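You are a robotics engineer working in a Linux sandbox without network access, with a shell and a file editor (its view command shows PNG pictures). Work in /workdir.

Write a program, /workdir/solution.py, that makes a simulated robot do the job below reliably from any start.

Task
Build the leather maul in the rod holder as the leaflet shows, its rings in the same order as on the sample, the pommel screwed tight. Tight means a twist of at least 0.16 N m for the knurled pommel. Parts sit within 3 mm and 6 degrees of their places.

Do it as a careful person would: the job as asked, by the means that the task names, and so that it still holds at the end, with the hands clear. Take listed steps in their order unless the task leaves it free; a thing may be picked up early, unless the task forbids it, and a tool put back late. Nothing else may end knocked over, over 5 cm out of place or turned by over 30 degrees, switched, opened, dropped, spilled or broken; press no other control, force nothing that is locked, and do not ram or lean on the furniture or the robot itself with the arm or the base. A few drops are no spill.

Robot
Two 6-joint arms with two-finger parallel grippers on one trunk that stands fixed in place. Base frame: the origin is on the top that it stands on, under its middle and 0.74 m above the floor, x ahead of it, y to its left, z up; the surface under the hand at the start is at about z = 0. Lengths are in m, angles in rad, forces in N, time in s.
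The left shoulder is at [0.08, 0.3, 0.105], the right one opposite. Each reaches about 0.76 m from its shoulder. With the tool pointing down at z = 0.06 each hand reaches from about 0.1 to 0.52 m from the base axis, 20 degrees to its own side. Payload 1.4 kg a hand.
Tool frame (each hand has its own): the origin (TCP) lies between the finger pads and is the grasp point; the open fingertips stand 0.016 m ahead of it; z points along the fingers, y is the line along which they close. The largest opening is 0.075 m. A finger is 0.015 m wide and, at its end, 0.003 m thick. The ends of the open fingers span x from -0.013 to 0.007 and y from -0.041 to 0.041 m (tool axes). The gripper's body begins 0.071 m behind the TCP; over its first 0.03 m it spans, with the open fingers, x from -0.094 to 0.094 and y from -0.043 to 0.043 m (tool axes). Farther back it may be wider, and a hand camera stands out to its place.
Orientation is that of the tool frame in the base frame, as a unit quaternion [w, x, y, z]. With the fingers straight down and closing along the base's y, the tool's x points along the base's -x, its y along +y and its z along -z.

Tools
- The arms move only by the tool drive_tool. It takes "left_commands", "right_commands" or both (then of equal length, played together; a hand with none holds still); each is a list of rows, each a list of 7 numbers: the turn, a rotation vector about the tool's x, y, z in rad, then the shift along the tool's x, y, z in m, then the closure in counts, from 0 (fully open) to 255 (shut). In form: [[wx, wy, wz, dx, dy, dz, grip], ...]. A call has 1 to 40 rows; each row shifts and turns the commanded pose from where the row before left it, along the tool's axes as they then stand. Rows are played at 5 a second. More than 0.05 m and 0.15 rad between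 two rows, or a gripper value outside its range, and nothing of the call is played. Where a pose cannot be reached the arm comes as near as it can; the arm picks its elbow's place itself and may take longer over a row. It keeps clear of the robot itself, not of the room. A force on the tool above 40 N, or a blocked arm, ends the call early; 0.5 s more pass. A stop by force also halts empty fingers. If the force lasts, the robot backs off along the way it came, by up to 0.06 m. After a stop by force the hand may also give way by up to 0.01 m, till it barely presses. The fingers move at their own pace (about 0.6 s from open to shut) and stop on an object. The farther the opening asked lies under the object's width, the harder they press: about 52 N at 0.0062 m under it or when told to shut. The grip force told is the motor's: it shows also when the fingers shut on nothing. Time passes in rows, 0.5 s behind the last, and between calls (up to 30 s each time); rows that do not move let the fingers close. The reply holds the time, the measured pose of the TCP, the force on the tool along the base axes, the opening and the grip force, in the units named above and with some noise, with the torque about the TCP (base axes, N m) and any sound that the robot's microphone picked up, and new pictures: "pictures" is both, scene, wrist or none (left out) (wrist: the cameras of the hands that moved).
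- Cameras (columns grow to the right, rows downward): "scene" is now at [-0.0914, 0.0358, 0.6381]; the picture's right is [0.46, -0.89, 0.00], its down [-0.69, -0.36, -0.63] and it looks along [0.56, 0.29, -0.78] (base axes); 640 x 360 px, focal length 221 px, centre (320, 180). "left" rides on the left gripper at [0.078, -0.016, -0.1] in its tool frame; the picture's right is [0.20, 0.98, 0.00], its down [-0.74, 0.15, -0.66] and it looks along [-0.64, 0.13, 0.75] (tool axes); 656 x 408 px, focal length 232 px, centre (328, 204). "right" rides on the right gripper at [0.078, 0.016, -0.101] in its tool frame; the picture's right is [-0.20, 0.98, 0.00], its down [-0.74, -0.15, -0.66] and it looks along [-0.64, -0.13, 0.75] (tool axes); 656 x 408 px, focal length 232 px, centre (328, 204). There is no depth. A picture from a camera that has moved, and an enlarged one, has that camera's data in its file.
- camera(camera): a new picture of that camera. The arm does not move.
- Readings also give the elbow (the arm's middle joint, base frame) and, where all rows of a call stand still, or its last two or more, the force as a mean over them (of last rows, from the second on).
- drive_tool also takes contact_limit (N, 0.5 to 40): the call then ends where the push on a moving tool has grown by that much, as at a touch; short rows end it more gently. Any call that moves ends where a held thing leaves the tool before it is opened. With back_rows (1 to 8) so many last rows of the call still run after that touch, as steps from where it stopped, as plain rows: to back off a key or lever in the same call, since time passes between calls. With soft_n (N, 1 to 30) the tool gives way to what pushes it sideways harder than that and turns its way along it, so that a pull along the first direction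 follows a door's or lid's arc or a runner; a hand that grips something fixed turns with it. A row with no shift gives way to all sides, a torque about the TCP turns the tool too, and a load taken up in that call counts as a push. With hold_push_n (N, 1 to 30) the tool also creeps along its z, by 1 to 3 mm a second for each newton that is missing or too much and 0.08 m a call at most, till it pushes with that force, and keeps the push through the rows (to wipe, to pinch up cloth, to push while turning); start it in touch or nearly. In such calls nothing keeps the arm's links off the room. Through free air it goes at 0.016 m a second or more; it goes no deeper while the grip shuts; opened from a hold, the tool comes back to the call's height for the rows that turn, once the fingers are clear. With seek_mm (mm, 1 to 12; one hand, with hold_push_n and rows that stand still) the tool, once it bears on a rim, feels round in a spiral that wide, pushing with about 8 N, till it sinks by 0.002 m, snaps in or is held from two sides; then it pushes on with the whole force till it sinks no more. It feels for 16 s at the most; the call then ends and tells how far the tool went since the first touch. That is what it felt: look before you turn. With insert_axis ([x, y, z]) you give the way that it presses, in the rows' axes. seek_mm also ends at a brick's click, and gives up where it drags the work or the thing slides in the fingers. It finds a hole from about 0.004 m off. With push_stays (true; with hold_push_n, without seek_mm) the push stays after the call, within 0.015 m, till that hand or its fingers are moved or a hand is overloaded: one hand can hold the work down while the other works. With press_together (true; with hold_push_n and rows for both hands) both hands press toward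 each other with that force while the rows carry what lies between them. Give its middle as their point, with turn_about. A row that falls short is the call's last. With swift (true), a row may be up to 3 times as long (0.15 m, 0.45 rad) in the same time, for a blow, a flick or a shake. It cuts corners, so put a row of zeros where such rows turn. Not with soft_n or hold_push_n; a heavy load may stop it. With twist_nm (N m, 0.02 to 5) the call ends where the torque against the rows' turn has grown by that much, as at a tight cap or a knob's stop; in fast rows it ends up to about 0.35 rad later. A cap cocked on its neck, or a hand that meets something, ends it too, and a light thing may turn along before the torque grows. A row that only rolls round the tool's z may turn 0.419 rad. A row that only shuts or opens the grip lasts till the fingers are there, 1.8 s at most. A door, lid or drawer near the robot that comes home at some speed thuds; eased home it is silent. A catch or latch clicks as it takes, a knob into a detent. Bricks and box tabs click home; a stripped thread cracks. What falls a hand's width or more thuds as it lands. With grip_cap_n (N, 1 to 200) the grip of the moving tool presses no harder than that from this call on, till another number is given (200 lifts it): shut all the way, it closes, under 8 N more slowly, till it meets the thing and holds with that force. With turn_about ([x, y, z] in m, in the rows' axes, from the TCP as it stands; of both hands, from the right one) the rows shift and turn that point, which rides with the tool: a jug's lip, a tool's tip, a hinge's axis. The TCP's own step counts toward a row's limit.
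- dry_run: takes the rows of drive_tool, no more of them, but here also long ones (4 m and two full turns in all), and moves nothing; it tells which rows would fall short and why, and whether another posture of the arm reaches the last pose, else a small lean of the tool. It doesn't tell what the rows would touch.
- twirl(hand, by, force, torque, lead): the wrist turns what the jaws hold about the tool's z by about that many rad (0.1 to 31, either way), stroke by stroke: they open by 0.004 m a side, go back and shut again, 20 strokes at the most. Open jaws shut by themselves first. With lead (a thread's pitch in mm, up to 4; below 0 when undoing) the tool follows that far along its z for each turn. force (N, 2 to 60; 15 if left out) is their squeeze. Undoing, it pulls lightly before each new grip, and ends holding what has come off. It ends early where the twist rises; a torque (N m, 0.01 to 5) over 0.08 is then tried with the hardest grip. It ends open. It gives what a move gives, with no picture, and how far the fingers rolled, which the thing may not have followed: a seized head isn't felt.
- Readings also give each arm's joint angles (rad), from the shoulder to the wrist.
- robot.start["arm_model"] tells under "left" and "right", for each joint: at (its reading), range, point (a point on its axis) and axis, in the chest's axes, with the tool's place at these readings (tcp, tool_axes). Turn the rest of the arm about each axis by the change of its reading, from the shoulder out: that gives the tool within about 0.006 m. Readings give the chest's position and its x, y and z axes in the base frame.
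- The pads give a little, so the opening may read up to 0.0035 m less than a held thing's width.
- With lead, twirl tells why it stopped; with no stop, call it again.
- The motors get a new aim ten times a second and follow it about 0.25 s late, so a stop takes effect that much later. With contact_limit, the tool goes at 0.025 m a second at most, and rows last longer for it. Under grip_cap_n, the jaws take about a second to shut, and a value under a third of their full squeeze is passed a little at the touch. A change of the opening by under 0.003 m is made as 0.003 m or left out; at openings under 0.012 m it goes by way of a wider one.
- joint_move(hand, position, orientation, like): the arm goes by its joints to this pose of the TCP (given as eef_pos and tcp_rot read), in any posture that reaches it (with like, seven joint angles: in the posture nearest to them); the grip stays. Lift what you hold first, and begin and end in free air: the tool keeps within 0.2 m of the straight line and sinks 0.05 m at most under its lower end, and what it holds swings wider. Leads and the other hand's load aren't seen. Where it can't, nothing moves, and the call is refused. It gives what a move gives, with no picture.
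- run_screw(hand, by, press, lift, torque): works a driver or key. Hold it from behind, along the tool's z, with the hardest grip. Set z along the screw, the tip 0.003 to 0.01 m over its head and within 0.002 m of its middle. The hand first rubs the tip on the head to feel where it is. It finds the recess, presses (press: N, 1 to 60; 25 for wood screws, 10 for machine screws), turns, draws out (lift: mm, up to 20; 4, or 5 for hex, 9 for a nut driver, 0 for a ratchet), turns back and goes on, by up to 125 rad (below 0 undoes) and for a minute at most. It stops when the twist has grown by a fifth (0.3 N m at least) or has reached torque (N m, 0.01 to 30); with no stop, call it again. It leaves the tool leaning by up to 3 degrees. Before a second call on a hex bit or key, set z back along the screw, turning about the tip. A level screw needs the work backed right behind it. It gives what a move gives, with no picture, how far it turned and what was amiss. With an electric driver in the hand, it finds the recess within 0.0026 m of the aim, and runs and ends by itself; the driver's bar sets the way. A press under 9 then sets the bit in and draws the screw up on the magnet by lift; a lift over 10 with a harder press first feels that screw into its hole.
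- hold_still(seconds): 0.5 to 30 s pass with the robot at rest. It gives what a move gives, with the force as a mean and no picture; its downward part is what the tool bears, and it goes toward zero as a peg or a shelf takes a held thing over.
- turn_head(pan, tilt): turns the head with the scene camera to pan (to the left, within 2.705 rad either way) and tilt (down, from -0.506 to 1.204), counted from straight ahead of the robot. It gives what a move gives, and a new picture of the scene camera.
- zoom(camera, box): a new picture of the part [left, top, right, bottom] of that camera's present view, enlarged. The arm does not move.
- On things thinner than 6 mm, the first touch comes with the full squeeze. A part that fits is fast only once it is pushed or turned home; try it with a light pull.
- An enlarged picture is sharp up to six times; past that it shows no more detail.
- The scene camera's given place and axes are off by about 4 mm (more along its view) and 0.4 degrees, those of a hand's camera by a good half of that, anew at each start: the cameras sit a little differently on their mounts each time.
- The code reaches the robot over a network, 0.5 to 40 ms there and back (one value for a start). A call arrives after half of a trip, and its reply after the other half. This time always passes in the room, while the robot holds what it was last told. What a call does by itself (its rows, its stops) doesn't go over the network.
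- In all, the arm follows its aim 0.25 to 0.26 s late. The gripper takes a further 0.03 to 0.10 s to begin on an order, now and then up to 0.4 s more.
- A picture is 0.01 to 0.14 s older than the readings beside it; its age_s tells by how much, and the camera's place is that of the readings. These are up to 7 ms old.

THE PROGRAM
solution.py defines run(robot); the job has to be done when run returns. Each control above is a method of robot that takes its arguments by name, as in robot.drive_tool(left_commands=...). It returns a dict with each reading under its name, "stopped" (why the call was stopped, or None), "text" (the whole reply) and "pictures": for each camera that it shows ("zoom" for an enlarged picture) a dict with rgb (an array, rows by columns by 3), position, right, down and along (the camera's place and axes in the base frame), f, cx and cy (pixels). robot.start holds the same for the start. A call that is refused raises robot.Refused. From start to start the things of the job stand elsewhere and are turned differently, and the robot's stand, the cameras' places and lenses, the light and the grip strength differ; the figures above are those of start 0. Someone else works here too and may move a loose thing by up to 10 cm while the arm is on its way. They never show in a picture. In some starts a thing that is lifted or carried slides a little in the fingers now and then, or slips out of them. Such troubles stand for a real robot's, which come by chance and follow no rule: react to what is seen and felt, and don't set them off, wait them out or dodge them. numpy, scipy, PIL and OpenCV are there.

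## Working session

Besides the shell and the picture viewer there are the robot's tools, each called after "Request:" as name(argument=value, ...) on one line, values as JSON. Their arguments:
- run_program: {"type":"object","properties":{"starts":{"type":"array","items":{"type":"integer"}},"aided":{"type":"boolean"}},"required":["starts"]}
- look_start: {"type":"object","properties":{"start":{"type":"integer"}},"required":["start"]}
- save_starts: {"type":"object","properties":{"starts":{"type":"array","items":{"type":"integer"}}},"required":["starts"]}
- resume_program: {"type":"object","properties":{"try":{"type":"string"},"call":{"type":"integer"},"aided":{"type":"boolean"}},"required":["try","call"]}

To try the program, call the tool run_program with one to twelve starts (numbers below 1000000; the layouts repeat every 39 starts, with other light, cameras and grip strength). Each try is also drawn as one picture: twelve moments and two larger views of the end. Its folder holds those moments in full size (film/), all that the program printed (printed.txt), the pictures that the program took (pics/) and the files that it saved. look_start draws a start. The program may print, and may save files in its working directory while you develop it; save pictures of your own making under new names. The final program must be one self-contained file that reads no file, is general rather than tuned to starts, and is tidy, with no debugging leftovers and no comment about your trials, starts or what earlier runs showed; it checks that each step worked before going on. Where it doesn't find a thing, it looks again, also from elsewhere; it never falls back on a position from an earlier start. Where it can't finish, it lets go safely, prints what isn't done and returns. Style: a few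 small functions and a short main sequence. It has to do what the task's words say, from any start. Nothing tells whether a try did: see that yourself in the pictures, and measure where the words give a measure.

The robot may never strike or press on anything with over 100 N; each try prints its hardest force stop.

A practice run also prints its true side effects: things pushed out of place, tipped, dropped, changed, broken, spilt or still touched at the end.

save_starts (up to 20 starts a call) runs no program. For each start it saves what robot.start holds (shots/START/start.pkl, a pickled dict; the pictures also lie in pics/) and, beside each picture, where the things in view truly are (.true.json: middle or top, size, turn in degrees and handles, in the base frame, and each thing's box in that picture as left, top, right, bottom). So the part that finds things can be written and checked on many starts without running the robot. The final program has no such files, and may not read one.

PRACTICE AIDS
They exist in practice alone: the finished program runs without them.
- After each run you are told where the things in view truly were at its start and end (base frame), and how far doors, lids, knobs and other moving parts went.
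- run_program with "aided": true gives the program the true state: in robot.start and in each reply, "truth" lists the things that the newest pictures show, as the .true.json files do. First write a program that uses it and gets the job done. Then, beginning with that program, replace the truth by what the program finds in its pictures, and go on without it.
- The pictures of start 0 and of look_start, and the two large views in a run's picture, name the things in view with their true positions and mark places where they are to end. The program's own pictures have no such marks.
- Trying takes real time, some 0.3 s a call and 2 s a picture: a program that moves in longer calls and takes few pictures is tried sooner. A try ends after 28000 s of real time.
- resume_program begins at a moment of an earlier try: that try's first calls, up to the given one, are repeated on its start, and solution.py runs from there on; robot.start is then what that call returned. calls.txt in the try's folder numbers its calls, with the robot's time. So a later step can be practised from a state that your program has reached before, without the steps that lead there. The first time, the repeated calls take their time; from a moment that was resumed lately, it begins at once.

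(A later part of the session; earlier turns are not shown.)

Request:
run_program(starts=[142,143,144,146,147,148,149,150,151,152,153,154], aided=true)

```text
start 142: the program ran to its end; ended at 11 s after 12 calls; force stops 0; side effects: none; picture: runs/021_start142/film.png
truly, at the start (base frame, m): rod holder middle [0.31, 0.057, 0.016], turned -90.0 degrees; maul rod middle [0.476, 0.354, 0.114], turned 126.0 degrees; rawhide disc middle [0.292, 0.48, 0.008], turned -25.0 degrees; rawhide disc middle [0.449, 0.539, 0.008], turned 25.0 degrees; rawhide disc middle [0.254, 0.202, 0.017], turned -90.0 degrees; rawhide disc middle [0.329, 0.337, 0.017], turned -90.0 degrees; rawhide disc middle [0.329, 0.247, 0.017], turned -90.0 degrees; brass collar middle [0.571, 0.462, 0.005], turned -55.0 degrees; leather ring middle [0.433, 0.012, 0.005], turned 147.0 degrees; leather ring middle [0.243, -0.153, 0.014], turned 21.0 degrees; leather ring middle [0.093, -0.11, 0.005], turned -25.0 degrees; leather ring middle [0.455, -0.25, 0.012], turned -153.0 degrees; leather ring middle [0.251, -0.089, 0.014], turned 175.0 degrees; leather ring middle [0.186, -0.039, 0.005], turned -71.0 degrees; leather ring middle [0.422, -0.143, 0.014], turned -150.0 degrees; leather ring middle [0.413, -0.083, 0.014], turned -122.0 degrees
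truly, at the end (base frame, m): rod holder middle [0.31, 0.057, 0.016], turned -90.0 degrees; maul rod middle [0.476, 0.354, 0.114], turned 126.0 degrees; rawhide disc middle [0.292, 0.48, 0.008], turned -25.0 degrees; rawhide disc middle [0.449, 0.539, 0.008], turned 25.0 degrees; rawhide disc middle [0.254, 0.202, 0.017], turned -90.0 degrees; rawhide disc middle [0.329, 0.337, 0.017], turned -90.0 degrees; rawhide disc middle [0.329, 0.247, 0.017], turned -90.0 degrees; brass collar middle [0.571, 0.462, 0.005], turned -55.0 degrees; leather ring middle [0.433, 0.012, 0.005], turned 147.0 degrees; leather ring middle [0.243, -0.153, 0.014], turned 21.0 degrees; leather ring middle [0.093, -0.11, 0.005], turned -25.0 degrees; leather ring middle [0.455, -0.25, 0.012], turned -153.0 degrees; leather ring middle [0.251, -0.089, 0.014], turned 175.0 degrees; leather ring middle [0.186, -0.039, 0.005], turned -71.0 degrees; leather ring middle [0.422, -0.143, 0.014], turned -150.0 degrees; leather ring middle [0.413, -0.083, 0.014], turned -122.0 degrees

start 143: the program ran to its end; ended at 11 s after 12 calls; force stops 0; side effects: none; picture: runs/021_start143/film.png
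truly, at the start (base frame, m): rod holder middle [0.31, 0.157, 0.016], turned -90.0 degrees; maul rod middle [0.34, 0.626, 0.016], turned 6.0 degrees; rawhide disc middle [0.147, 0.418, 0.008], turned -80.0 degrees; rawhide disc middle [0.454, 0.426, 0.014], turned -127.0 degrees; rawhide disc middle [0.254, 0.301, 0.017], turned -90.0 degrees; rawhide disc middle [0.272, 0.513, 0.017], turned -166.0 degrees; rawhide disc middle [0.329, 0.346, 0.017], turned -90.0 degrees; brass collar middle [0.503, 0.538, 0.005], turned -25.0 degrees; leather ring middle [0.229, -0.059, 0.014], turned 145.0 degrees; leather ring middle [0.389, -0.177, 0.014], turned -98.0 degrees; leather ring middle [0.297, -0.112, 0.014], turned -170.0 degrees; leather ring middle [0.24, 0.046, 0.014], turned 72.0 degrees; leather ring middle [0.39, -0.096, 0.014], turned 135.0 degrees; leather ring middle [0.388, 0.006, 0.014], turned -136.0 degrees; leather ring middle [0.156, -0.009, 0.005], turned -58.0 degrees; leather ring middle [0.329, 0.003, 0.014], turned 4.0 degrees
truly, at the end (base frame, m): rod holder middle [0.31, 0.157, 0.016], turned -90.0 degrees; maul rod middle [0.34, 0.626, 0.016], turned 6.0 degrees; rawhide disc middle [0.147, 0.418, 0.008], turned -80.0 degrees; rawhide disc middle [0.454, 0.426, 0.014], turned -127.0 degrees; rawhide disc middle [0.254, 0.301, 0.017], turned -90.0 degrees; rawhide disc middle [0.272, 0.513, 0.017], turned -166.0 degrees; rawhide disc middle [0.329, 0.346, 0.017], turned -90.0 degrees; brass collar middle [0.503, 0.538, 0.005], turned -25.0 degrees; leather ring middle [0.229, -0.059, 0.014], turned 145.0 degrees; leather ring middle [0.389, -0.177, 0.014], turned -98.0 degrees; leather ring middle [0.297, -0.112, 0.014], turned -170.0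 degrees; leather ring middle [0.24, 0.046, 0.014], turned 72.0 degrees; leather ring middle [0.39, -0.096, 0.014], turned 135.0 degrees; leather ring middle [0.388, 0.006, 0.014], turned -136.0 degrees; leather ring middle [0.156, -0.009, 0.005], turned -58.0 degrees; leather ring middle [0.329, 0.003, 0.014], turned 4.0 degrees

start 144: the program ran to its end; ended at 11 s after 12 calls; force stops 0; side effects: none; picture: runs/021_start144/film.png
truly, at the start (base frame, m): rod holder middle [0.31, 0.157, 0.016], turned -90.0 degrees; maul rod middle [0.431, 0.401, 0.123], turned 5.0 degrees; rawhide disc middle [0.311, 0.527, 0.016], turned -179.0 degrees; rawhide disc middle [0.254, 0.302, 0.017], turned -90.0 degrees; rawhide disc middle [0.329, 0.437, 0.017], turned -90.0 degrees; rawhide disc middle [0.329, 0.347, 0.017], turned -90.0 degrees; brass collar middle [0.431, 0.606, 0.005], turned 46.0 degrees; leather ring middle [0.491, -0.121, 0.005], turned 121.0 degrees; leather ring middle [0.186, 0.068, 0.005], turned 2.0 degrees; leather ring middle [0.419, -0.105, 0.014], turned 87.0 degrees; leather ring middle [0.424, 0.014, 0.014], turned -100.0 degrees; leather ring middle [0.334, -0.002, 0.014], turned -178.0 degrees; leather ring middle [0.314, -0.255, 0.005], turned 133.0 degrees; leather ring middle [0.263, 0.051, 0.014], turned -143.0 degrees; leather ring middle [0.262, -0.067, 0.014], turned -151.0 degrees; leather ring middle [0.409, -0.212, 0.012], turned -74.0 degrees
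truly, at the end (base frame, m): rod holder middle [0.31, 0.157, 0.016], turned -90.0 degrees; maul rod middle [0.431, 0.401, 0.123], turned 5.0 degrees; rawhide disc middle [0.311, 0.527, 0.016], turned -179.0 degrees; rawhide disc middle [0.153, 0.378, 0.008], turned 56.0 degrees; rawhide disc middle [0.254, 0.302, 0.017], turned -90.0 degrees; rawhide disc middle [0.329, 0.437, 0.017], turned -90.0 degrees; rawhide disc middle [0.329, 0.347, 0.017], turned -90.0 degrees; brass collar middle [0.431, 0.606, 0.005], turned 46.0 degrees; leather ring middle [0.491, -0.121, 0.005], turned 121.0 degrees; leather ring middle [0.186, 0.068, 0.005], turned 2.0 degrees; leather ring middle [0.419, -0.105, 0.014], turned 87.0 degrees; leather ring middle [0.424, 0.014, 0.014], turned -100.0 degrees; leather ring middle [0.334, -0.002, 0.014], turned -178.0 degrees; leather ring middle [0.314, -0.255, 0.005], turned 133.0 degrees; leather ring middle [0.263, 0.051, 0.014], turned -143.0 degrees; leather ring middle [0.262, -0.067, 0.014], turned -151.0 degrees

start 146: the program ran to its end; ended at 11 s after 12 calls; force stops 0; side effects: none; picture: runs/021_start146/film.png
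truly, at the start (base frame, m): rod holder middle [0.31, -0.143, 0.016], turned -90.0 degrees; maul rod middle [0.162, 0.094, 0.114], turned 14.0 degrees; rawhide disc middle [0.315, 0.22, 0.017], turned 58.0 degrees; rawhide disc middle [0.069, 0.144, 0.008], turned -119.0 degrees; rawhide disc middle [0.254, 0.002, 0.017], turned -90.0 degrees; rawhide disc middle [0.449, 0.231, 0.014], turned -117.0 degrees; rawhide disc middle [0.329, 0.047, 0.017], turned -90.0 degrees; brass collar middle [0.489, 0.105, 0.005], turned -25.0 degrees; leather ring middle [0.472, -0.547, 0.005], turned 63.0 degrees; leather ring middle [0.456, -0.25, 0.005], turned 152.0 degrees; leather ring middle [0.35, -0.283, 0.014], turned -139.0 degrees; leather ring middle [0.31, -0.56, 0.005], turned -112.0 degrees; leather ring middle [0.261, -0.368, 0.014], turned 49.0 degrees; leather ring middle [0.506, -0.476, 0.005], turned -76.0 degrees; leather ring middle [0.151, -0.489, 0.005], turned -69.0 degrees; leather ring middle [0.438, -0.076, 0.005], turned 67.0 degrees
truly, at the end (base frame, m): rod holder middle [0.31, -0.143, 0.016], turned -90.0 degrees; maul rod middle [0.162, 0.094, 0.114], turned 14.0 degrees; rawhide disc middle [0.315, 0.22, 0.017], turned 58.0 degrees; rawhide disc middle [0.069, 0.144, 0.008], turned -119.0 degrees; rawhide disc middle [0.254, 0.002, 0.017], turned -90.0 degrees; rawhide disc middle [0.449, 0.231, 0.014], turned -117.0 degrees; rawhide disc middle [0.329, 0.047, 0.017], turned -90.0 degrees; brass collar middle [0.489, 0.105, 0.005], turned -25.0 degrees; leather ring middle [0.472, -0.547, 0.005], turned 63.0 degrees; leather ring middle [0.456, -0.25, 0.005], turned 152.0 degrees; leather ring middle [0.35, -0.283, 0.014], turned -139.0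 degrees; leather ring middle [0.31, -0.56, 0.005], turned -112.0 degrees; leather ring middle [0.261, -0.368, 0.014], turned 49.0 degrees; leather ring middle [0.506, -0.476, 0.005], turned -76.0 degrees; leather ring middle [0.151, -0.489, 0.005], turned -69.0 degrees; leather ring middle [0.438, -0.076, 0.005], turned 67.0 degrees

start 147: the program ran to its end; ended at 11 s after 12 calls; force stops 0; side effects: none; picture: runs/021_start147/film.png
truly, at the start (base frame, m): rod holder middle [0.31, -0.143, 0.016], turned -90.0 degrees; maul rod middle [0.371, 0.285, 0.115], turned -41.0 degrees; rawhide disc middle [0.092, 0.07, 0.008], turned -55.0 degrees; rawhide disc middle [0.238, 0.174, 0.017], turned -92.0 degrees; rawhide disc middle [0.254, 0.002, 0.017], turned -90.0 degrees; rawhide disc middle [0.309, 0.185, 0.017], turned -92.0 degrees; rawhide disc middle [0.329, 0.047, 0.017], turned -90.0 degrees; brass collar middle [0.458, 0.087, 0.009], turned -101.0 degrees; leather ring middle [0.411, -0.361, 0.014], turned -53.0 degrees; leather ring middle [0.229, -0.238, 0.011], turned -105.0 degrees; leather ring middle [0.452, -0.204, 0.005], turned -79.0 degrees; leather ring middle [0.297, -0.29, 0.014], turned 85.0 degrees; leather ring middle [0.456, -0.563, 0.005], turned -151.0 degrees; leather ring middle [0.492, -0.451, 0.005], turned 146.0 degrees; leather ring middle [0.119, -0.172, 0.005], turned 173.0 degrees; leather ring middle [0.41, -0.422, 0.014], turned 30.0 degrees
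truly, at the end (base frame, m): rod holder middle [0.31, -0.143, 0.016], turned -90.0 degrees; maul rod middle [0.37, 0.278, 0.114], turned -41.0 degrees; rawhide disc middle [0.092, 0.07, 0.008], turned -55.0 degrees; rawhide disc middle [0.238, 0.174, 0.017], turned -92.0 degrees; rawhide disc middle [0.254, 0.002, 0.017], turned -90.0 degrees; rawhide disc middle [0.309, 0.185, 0.017], turned -92.0 degrees; rawhide disc middle [0.329, 0.047, 0.017], turned -90.0 degrees; brass collar middle [0.458, 0.087, 0.009], turned -101.0 degrees; leather ring middle [0.411, -0.361, 0.014], turned -53.0 degrees; leather ring middle [0.229, -0.238, 0.011], turned -105.0 degrees; leather ring middle [0.452, -0.204, 0.005], turned -79.0 degrees; leather ring middle [0.297, -0.29, 0.014], turned 85.0 degrees; leather ring middle [0.456, -0.563, 0.005], turned -151.0 degrees; leather ring middle [0.492, -0.451, 0.005], turned 146.0 degrees; leather ring middle [0.119, -0.172, 0.005], turned 173.0 degrees; leather ring middle [0.41, -0.422, 0.014], turned 30.0 degrees

start 148: the program ran to its end; ended at 11 s after 12 calls; force stops 0; side effects: none; picture: runs/021_start148/film.png
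truly, at the start (base frame, m): rod holder middle [0.31, 0.207, 0.016], turned -90.0 degrees; maul rod middle [0.573, 0.555, 0.035], turned -79.0 degrees; rawhide disc middle [0.232, 0.512, 0.017], turned -99.0 degrees; rawhide disc middle [0.454, 0.684, 0.008], turned 41.0 degrees; rawhide disc middle [0.254, 0.352, 0.017], turned -90.0 degrees; rawhide disc middle [0.254, 0.432, 0.017], turned -78.0 degrees; rawhide disc middle [0.329, 0.397, 0.017], turned -90.0 degrees; leather ring middle [0.16, -0.006, 0.005], turned -131.0 degrees; leather ring middle [0.164, 0.148, 0.005], turned 4.0 degrees; leather ring middle [0.126, -0.085, 0.005], turned -164.0 degrees; leather ring middle [0.444, 0.085, 0.013], turned -72.0 degrees; leather ring middle [0.334, -0.211, 0.005], turned 107.0 degrees; leather ring middle [0.499, -0.084, 0.005], turned -169.0 degrees; leather ring middle [0.443, -0.033, 0.013], turned -91.0 degrees; leather ring middle [0.165, 0.07, 0.005], turned 78.0 degrees; leather ring middle [0.272, -0.098, 0.014], turned 109.0 degrees
truly, at the end (base frame, m): rod holder middle [0.31, 0.207, 0.016], turned -90.0 degrees; maul rod middle [0.573, 0.555, 0.035], turned -79.0 degrees; rawhide disc middle [0.232, 0.512, 0.017], turned -99.0 degrees; rawhide disc middle [0.454, 0.684, 0.008], turned 41.0 degrees; rawhide disc middle [0.254, 0.352, 0.017], turned -90.0 degrees; rawhide disc middle [0.254, 0.432, 0.017], turned -78.0 degrees; rawhide disc middle [0.329, 0.397, 0.017], turned -90.0 degrees; leather ring middle [0.16, -0.006, 0.005], turned -131.0 degrees; leather ring middle [0.164, 0.148, 0.005], turned 4.0 degrees; leather ring middle [0.126, -0.085, 0.005], turned -164.0 degrees; leather ring middle [0.444, 0.085, 0.013], turned -72.0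 degrees; leather ring middle [0.334, -0.211, 0.005], turned 107.0 degrees; leather ring middle [0.499, -0.084, 0.005], turned -169.0 degrees; leather ring middle [0.443, -0.033, 0.013], turned -91.0 degrees; leather ring middle [0.165, 0.07, 0.005], turned 78.0 degrees; leather ring middle [0.272, -0.098, 0.014], turned 109.0 degrees

start 149: the program ran to its end; ended at 11 s after 12 calls; force stops 0; side effects: none; picture: runs/021_start149/film.png
truly, at the start (base frame, m): rod holder middle [0.31, 0.207, 0.016], turned -90.0 degrees; maul rod middle [0.45, 0.586, 0.114], turned 145.0 degrees; rawhide disc middle [0.271, 0.539, 0.017], turned 33.0 degrees; rawhide disc middle [0.254, 0.352, 0.017], turned -90.0 degrees; rawhide disc middle [0.1, 0.46, 0.008], turned -8.0 degrees; rawhide disc middle [0.329, 0.397, 0.017], turned -90.0 degrees; brass collar middle [0.413, 0.435, 0.014], turned 5.0 degrees; leather ring middle [0.395, 0.019, 0.014], turned -126.0 degrees; leather ring middle [0.261, 0.095, 0.014], turned 133.0 degrees; leather ring middle [0.275, 0.037, 0.014], turned 26.0 degrees; leather ring middle [0.463, 0.013, 0.005], turned 96.0 degrees; leather ring middle [0.324, -0.194, 0.005], turned -43.0 degrees; leather ring middle [0.218, -0.204, 0.005], turned -159.0 degrees; leather ring middle [0.18, -0.111, 0.005], turned 167.0 degrees; leather ring middle [0.432, -0.135, 0.014], turned -145.0 degrees; leather ring middle [0.161, -0.016, 0.005], turned 2.0 degrees
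truly, at the end (base frame, m): rod holder middle [0.31, 0.207, 0.016], turned -90.0 degrees; maul rod middle [0.45, 0.586, 0.114], turned 145.0 degrees; rawhide disc middle [0.271, 0.539, 0.017], turned 33.0 degrees; rawhide disc middle [0.228, 0.442, 0.017], turned -55.0 degrees; rawhide disc middle [0.254, 0.352, 0.017], turned -90.0 degrees; rawhide disc middle [0.1, 0.46, 0.008], turned -8.0 degrees; rawhide disc middle [0.329, 0.397, 0.017], turned -90.0 degrees; brass collar middle [0.413, 0.435, 0.014], turned 5.0 degrees; leather ring middle [0.395, 0.019, 0.014], turned -126.0 degrees; leather ring middle [0.261, 0.095, 0.014], turned 133.0 degrees; leather ring middle [0.275, 0.037, 0.014], turned 26.0 degrees; leather ring middle [0.463, 0.013, 0.005], turned 96.0 degrees; leather ring middle [0.324, -0.194, 0.005], turned -43.0 degrees; leather ring middle [0.218, -0.204, 0.005], turned -159.0 degrees; leather ring middle [0.18, -0.111, 0.005], turned 167.0 degrees; leather ring middle [0.432, -0.135, 0.014], turned -145.0 degrees

start 150: the program ran to its end; ended at 11 s after 12 calls; force stops 0; side effects: none; picture: runs/021_start150/film.png
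truly, at the start (base frame, m): rod holder middle [0.31, 0.157, 0.016], turned -90.0 degrees; maul rod middle [0.413, 0.425, 0.123], turned -55.0 degrees; rawhide disc middle [0.275, 0.575, 0.008], turned -83.0 degrees; rawhide disc middle [0.496, 0.602, 0.008], turned -52.0 degrees; rawhide disc middle [0.254, 0.302, 0.017], turned -90.0 degrees; rawhide disc middle [0.329, 0.437, 0.017], turned -90.0 degrees; rawhide disc middle [0.329, 0.347, 0.017], turned -90.0 degrees; leather ring middle [0.366, -0.171, 0.014], turned -111.0 degrees; leather ring middle [0.391, -0.08, 0.014], turned 73.0 degrees; leather ring middle [0.165, 0.084, 0.005], turned 152.0 degrees; leather ring middle [0.429, -0.254, 0.005], turned 125.0 degrees; leather ring middle [0.29, -0.172, 0.014], turned 6.0 degrees; leather ring middle [0.452, -0.025, 0.01], turned 104.0 degrees; leather ring middle [0.324, -0.254, 0.005], turned 95.0 degrees; leather ring middle [0.234, 0.019, 0.014], turned -138.0 degrees; leather ring middle [0.358, -0.005, 0.014], turned 145.0 degrees
truly, at the end (base frame, m): rod holder middle [0.31, 0.157, 0.016], turned -90.0 degrees; maul rod middle [0.413, 0.425, 0.123], turned -55.0 degrees; rawhide disc middle [0.275, 0.575, 0.008], turned -83.0 degrees; rawhide disc middle [0.496, 0.602, 0.008], turned -52.0 degrees; rawhide disc middle [0.254, 0.302, 0.017], turned -90.0 degrees; rawhide disc middle [0.329, 0.437, 0.017], turned -90.0 degrees; rawhide disc middle [0.329, 0.347, 0.017], turned -90.0 degrees; brass collar middle [0.251, 0.458, 0.014], turned -94.0 degrees; leather ring middle [0.366, -0.171, 0.014], turned -111.0 degrees; leather ring middle [0.391, -0.08, 0.014], turned 73.0 degrees; leather ring middle [0.165, 0.084, 0.005], turned 152.0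 degrees; leather ring middle [0.429, -0.254, 0.005], turned 125.0 degrees; leather ring middle [0.29, -0.172, 0.014], turned 6.0 degrees; leather ring middle [0.452, -0.025, 0.01], turned 104.0 degrees; leather ring middle [0.324, -0.254, 0.005], turned 95.0 degrees; leather ring middle [0.234, 0.019, 0.014], turned -138.0 degrees

start 151: the program ran to its end; ended at 11 s after 12 calls; force stops 0; side effects: none; picture: runs/021_start151/film.png
truly, at the start (base frame, m): rod holder middle [0.31, 0.207, 0.016], turned -90.0 degrees; maul rod middle [0.297, 0.478, 0.123], turned -172.0 degrees; rawhide disc middle [0.422, 0.66, 0.008], turned 143.0 degrees; rawhide disc middle [0.193, 0.47, 0.013], turned 2.0 degrees; rawhide disc middle [0.254, 0.352, 0.017], turned -90.0 degrees; rawhide disc middle [0.278, 0.575, 0.017], turned -72.0 degrees; rawhide disc middle [0.329, 0.397, 0.017], turned -90.0 degrees; brass collar middle [0.433, 0.425, 0.014], turned -119.0 degrees; leather ring middle [0.437, 0.168, 0.005], turned -75.0 degrees; leather ring middle [0.348, -0.213, 0.005], turned -60.0 degrees; leather ring middle [0.256, 0.048, 0.014], turned -78.0 degrees; leather ring middle [0.153, 0.084, 0.005], turned 169.0 degrees; leather ring middle [0.35, 0.066, 0.014], turned -141.0 degrees; leather ring middle [0.446, 0.054, 0.012], turned -157.0 degrees; leather ring middle [0.496, -0.094, 0.005], turned -106.0 degrees; leather ring middle [0.225, -0.109, 0.014], turned 113.0 degrees
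truly, at the end (base frame, m): rod holder middle [0.31, 0.207, 0.016], turned -90.0 degrees; maul rod middle [0.297, 0.478, 0.123], turned -172.0 degrees; rawhide disc middle [0.422, 0.66, 0.008], turned 143.0 degrees; rawhide disc middle [0.193, 0.47, 0.013], turned 2.0 degrees; rawhide disc middle [0.254, 0.352, 0.017], turned -90.0 degrees; rawhide disc middle [0.278, 0.575, 0.017], turned -72.0 degrees; rawhide disc middle [0.329, 0.397, 0.017], turned -90.0 degrees; brass collar middle [0.433, 0.425, 0.014], turned -119.0 degrees; leather ring middle [0.437, 0.168, 0.005], turned -75.0 degrees; leather ring middle [0.348, -0.213, 0.005], turned -60.0 degrees; leather ring middle [0.256, 0.048, 0.014], turned -78.0 degrees; leather ring middle [0.153, 0.084, 0.005], turned 169.0 degrees; leather ring middle [0.35, 0.066, 0.014], turned -141.0 degrees; leather ring middle [0.446, 0.054, 0.012], turned -157.0 degrees; leather ring middle [0.496, -0.094, 0.005], turned -106.0 degrees; leather ring middle [0.225, -0.109, 0.014], turned 113.0 degrees

start 152: the program ran to its end; ended at 11 s after 12 calls; force stops 0; side effects: none; picture: runs/021_start152/film.png
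truly, at the start (base frame, m): rod holder middle [0.31, 0.207, 0.016], turned -90.0 degrees; maul rod middle [0.544, 0.421, 0.017], turned 55.0 degrees; rawhide disc middle [0.104, 0.564, 0.008], turned -140.0 degrees; rawhide disc middle [0.254, 0.352, 0.017], turned -90.0 degrees; rawhide disc middle [0.366, 0.697, 0.008], turned 1.0 degrees; rawhide disc middle [0.329, 0.397, 0.017], turned -90.0 degrees; brass collar middle [0.333, 0.494, 0.014], turned -160.0 degrees; leather ring middle [0.506, -0.206, 0.005], turned -148.0 degrees; leather ring middle [0.37, 0.066, 0.014], turned -63.0 degrees; leather ring middle [0.155, 0.097, 0.005], turned -96.0 degrees; leather ring middle [0.38, -0.132, 0.014], turned -144.0 degrees; leather ring middle [0.466, 0.14, 0.005], turned 63.0 degrees; leather ring middle [0.288, -0.214, 0.005], turned -80.0 degrees; leather ring middle [0.145, 0.001, 0.005], turned -68.0 degrees; leather ring middle [0.181, -0.063, 0.005], turned -158.0 degrees; leather ring middle [0.297, -0.047, 0.014], turned 124.0 degrees
truly, at the end (base frame, m): rod holder middle [0.31, 0.207, 0.016], turned -90.0 degrees; maul rod middle [0.544, 0.421, 0.017], turned 55.0 degrees; rawhide disc middle [0.104, 0.564, 0.008], turned -140.0 degrees; rawhide disc middle [0.254, 0.442, 0.017], turned -90.0 degrees; rawhide disc middle [0.254, 0.352, 0.017], turned -90.0 degrees; rawhide disc middle [0.366, 0.697, 0.008], turned 1.0 degrees; rawhide disc middle [0.329, 0.397, 0.017], turned -90.0 degrees; brass collar middle [0.333, 0.494, 0.014], turned -160.0 degrees; leather ring middle [0.506, -0.206, 0.005], turned -148.0 degrees; leather ring middle [0.37, 0.066, 0.014], turned -63.0 degrees; leather ring middle [0.155, 0.097, 0.005], turned -96.0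 degrees; leather ring middle [0.38, -0.132, 0.014], turned -144.0 degrees; leather ring middle [0.466, 0.14, 0.005], turned 63.0 degrees; leather ring middle [0.288, -0.214, 0.005], turned -80.0 degrees; leather ring middle [0.145, 0.001, 0.005], turned -68.0 degrees; leather ring middle [0.181, -0.063, 0.005], turned -158.0 degrees

start 153: the program ran to its end; ended at 11 s after 12 calls; force stops 0; side effects: none; picture: runs/021_start153/film.png
truly, at the start (base frame, m): rod holder middle [0.26, 0.207, 0.016], turned -90.0 degrees; maul rod middle [0.298, 0.675, 0.016], turned -169.0 degrees; rawhide disc middle [0.035, 0.454, 0.008], turned 77.0 degrees; rawhide disc middle [0.158, 0.448, 0.014], turned 111.0 degrees; rawhide disc middle [0.204, 0.351, 0.017], turned -90.0 degrees; rawhide disc middle [0.45, 0.632, 0.008], turned 70.0 degrees; rawhide disc middle [0.279, 0.396, 0.017], turned -90.0 degrees; brass collar middle [0.401, 0.469, 0.01], turned -105.0 degrees; leather ring middle [0.161, -0.202, 0.005], turned -125.0 degrees; leather ring middle [0.364, 0.146, 0.005], turned -66.0 degrees; leather ring middle [0.266, 0.018, 0.014], turned 146.0 degrees; leather ring middle [0.165, 0.076, 0.012], turned 156.0 degrees; leather ring middle [0.429, -0.125, 0.005], turned -56.0 degrees; leather ring middle [0.38, -0.219, 0.005], turned 97.0 degrees; leather ring middle [0.264, -0.151, 0.014], turned -60.0 degrees; leather ring middle [0.132, 0.014, 0.005], turned 164.0 degrees
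truly, at the end (base frame, m): rod holder middle [0.26, 0.207, 0.016], turned -90.0 degrees; maul rod middle [0.298, 0.675, 0.016], turned -169.0 degrees; rawhide disc middle [0.035, 0.454, 0.008], turned 77.0 degrees; rawhide disc middle [0.158, 0.448, 0.014], turned 111.0 degrees; rawhide disc middle [0.204, 0.351, 0.017], turned -90.0 degrees; rawhide disc middle [0.45, 0.632, 0.008], turned 70.0 degrees; rawhide disc middle [0.279, 0.396, 0.017], turned -90.0 degrees; brass collar middle [0.401, 0.469, 0.01], turned -105.0 degrees; leather ring middle [0.161, -0.202, 0.005], turned -125.0 degrees; leather ring middle [0.364, 0.146, 0.005], turned -66.0 degrees; leather ring middle [0.266, 0.018, 0.014], turned 146.0 degrees; leather ring middle [0.165, 0.076, 0.012], turned 156.0 degrees; leather ring middle [0.429, -0.125, 0.005], turned -56.0 degrees; leather ring middle [0.38, -0.219, 0.005], turned 97.0 degrees; leather ring middle [0.264, -0.151, 0.014], turned -60.0 degrees; leather ring middle [0.132, 0.014, 0.005], turned 164.0 degrees

start 154: the program ran to its end; ended at 11 s after 12 calls; force stops 0; side effects: none; picture: runs/021_start154/film.png
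truly, at the start (base frame, m): rod holder middle [0.31, 0.157, 0.016], turned -90.0 degrees; maul rod middle [0.436, 0.545, 0.114], turned -16.0 degrees; rawhide disc middle [0.224, 0.509, 0.017], turned -124.0 degrees; rawhide disc middle [0.254, 0.392, 0.017], turned -90.0 degrees; rawhide disc middle [0.254, 0.302, 0.017], turned -90.0 degrees; rawhide disc middle [0.311, 0.619, 0.008], turned 47.0 degrees; rawhide disc middle [0.329, 0.347, 0.017], turned -90.0 degrees; brass collar middle [0.332, 0.477, 0.014], turned 170.0 degrees; leather ring middle [0.278, -0.244, 0.005], turned 167.0 degrees; leather ring middle [0.146, 0.118, 0.005], turned -90.0 degrees; leather ring middle [0.477, -0.224, 0.005], turned 65.0 degrees; leather ring middle [0.333, -0.012, 0.014], turned 130.0 degrees; leather ring middle [0.462, 0.205, 0.005], turned -64.0 degrees; leather ring middle [0.088, -0.157, 0.005], turned -42.0 degrees; leather ring middle [0.367, -0.101, 0.014], turned -3.0 degrees; leather ring middle [0.503, -0.102, 0.005], turned -44.0 degrees
truly, at the end (base frame, m): rod holder middle [0.31, 0.157, 0.016], turned -90.0 degrees; maul rod middle [0.436, 0.545, 0.114], turned -16.0 degrees; rawhide disc middle [0.224, 0.509, 0.017], turned -124.0 degrees; rawhide disc middle [0.254, 0.392, 0.017], turned -90.0 degrees; rawhide disc middle [0.254, 0.302, 0.017], turned -90.0 degrees; rawhide disc middle [0.311, 0.619, 0.008], turned 47.0 degrees; rawhide disc middle [0.329, 0.347, 0.017], turned -90.0 degrees; brass collar middle [0.332, 0.477, 0.014], turned 170.0 degrees; leather ring middle [0.278, -0.244, 0.005], turned 167.0 degrees; leather ring middle [0.146, 0.118, 0.005], turned -90.0 degrees; leather ring middle [0.477, -0.224, 0.005], turned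 65.0 degrees; leather ring middle [0.333, -0.012, 0.014], turned 130.0 degrees; leather ring middle [0.462, 0.205, 0.005], turned -64.0 degrees; leather ring middle [0.088, -0.157, 0.005], turned -42.0 degrees; leather ring middle [0.367, -0.101, 0.014], turned -3.0 degrees; leather ring middle [0.503, -0.102, 0.005], turned -44.0 degrees
```

Request:
run_program(starts=[155], aided=true)

```text
start 155: the program ran to its end; ended at 11 s after 12 calls; force stops 0; side effects: none; picture: runs/022_start155/film.png
truly, at the start (base frame, m): rod holder middle [0.31, 0.107, 0.016], turned -90.0 degrees; maul rod middle [0.469, 0.419, 0.114], turned -81.0 degrees; rawhide disc middle [0.302, 0.475, 0.017], turned -122.0 degrees; rawhide disc middle [0.458, 0.548, 0.008], turned -68.0 degrees; rawhide disc middle [0.254, 0.252, 0.017], turned -90.0 degrees; rawhide disc middle [0.329, 0.387, 0.017], turned -90.0 degrees; rawhide disc middle [0.329, 0.297, 0.017], turned -90.0 degrees; leather ring middle [0.195, -0.213, 0.005], turned 102.0 degrees; leather ring middle [0.232, -0.057, 0.014], turned 41.0 degrees; leather ring middle [0.397, -0.28, 0.005], turned -150.0 degrees; leather ring middle [0.167, -0.035, 0.005], turned 86.0 degrees; leather ring middle [0.325, -0.321, 0.005], turned -57.0 degrees; leather ring middle [0.379, -0.124, 0.014], turned -103.0 degrees; leather ring middle [0.507, -0.309, 0.005], turned 156.0 degrees; leather ring middle [0.46, 0.054, 0.005], turned 145.0 degrees; leather ring middle [0.239, -0.298, 0.005], turned 130.0 degrees
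truly, at the end (base frame, m): rod holder middle [0.31, 0.107, 0.016], turned -90.0 degrees; maul rod middle [0.469, 0.419, 0.114], turned -81.0 degrees; rawhide disc middle [0.302, 0.475, 0.017], turned -122.0 degrees; rawhide disc middle [0.458, 0.548, 0.008], turned -68.0 degrees; rawhide disc middle [0.254, 0.252, 0.017], turned -90.0 degrees; rawhide disc middle [0.329, 0.387, 0.017], turned -90.0 degrees; rawhide disc middle [0.329, 0.297, 0.017], turned -90.0 degrees; brass collar middle [0.183, 0.37, 0.005], turned 165.0 degrees; leather ring middle [0.195, -0.213, 0.005], turned 102.0 degrees; leather ring middle [0.232, -0.057, 0.014], turned 41.0 degrees; leather ring middle [0.397, -0.28, 0.005], turned -150.0 degrees; leather ring middle [0.167, -0.035, 0.005], turned 86.0 degrees; leather ring middle [0.325, -0.321, 0.005], turned -57.0 degrees; leather ring middle [0.379, -0.124, 0.014], turned -103.0 degrees; leather ring middle [0.507, -0.309, 0.005], turned 156.0 degrees; leather ring middle [0.46, 0.054, 0.005], turned 145.0 degrees
```

```bash
cd /workdir; ls; ls src dev; wc -l src/* dev/*.py
```

```text
dev
pics
runs
shots
solution.py
src
start0
dev:
cal.py
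e1.py
e10.py
e2.py
e3.py
e4.py
e5.py
e6.py
e7.py
e8.py
e9.py
emb.py
kin.py
lib0.py
mont.py
mos.py
pnp0.py
pnp1.py
s1.py
t1.py
t2.py
t3.py
t4.py
truth.py
u2.py
util.py
vis.py

src:
10_geometry.py
20_outline.py
30_arm.py
   80 src/10_geometry.py
  166 src/20_outline.py
  111 src/30_arm.py
   34 dev/cal.py
   19 dev/e1.py
   45 dev/e10.py
   24 dev/e2.py
   18 dev/e3.py
   21 dev/e4.py
   17 dev/e5.py
   37 dev/e6.py
   26 dev/e7.py
   36 dev/e8.py
   24 dev/e9.py
    8 dev/emb.py
   35 dev/kin.py
  184 dev/lib0.py
   14 dev/mont.py
   16 dev/mos.py
   28 dev/pnp0.py
   60 dev/pnp1.py
   20 dev/s1.py
   18 dev/t1.py
   19 dev/t2.py
   17 dev/t3.py
   18 dev/t4.py
   17 dev/truth.py
   20 dev/u2.py
   18 dev/util.py
  108 dev/vis.py
 1258 total
```

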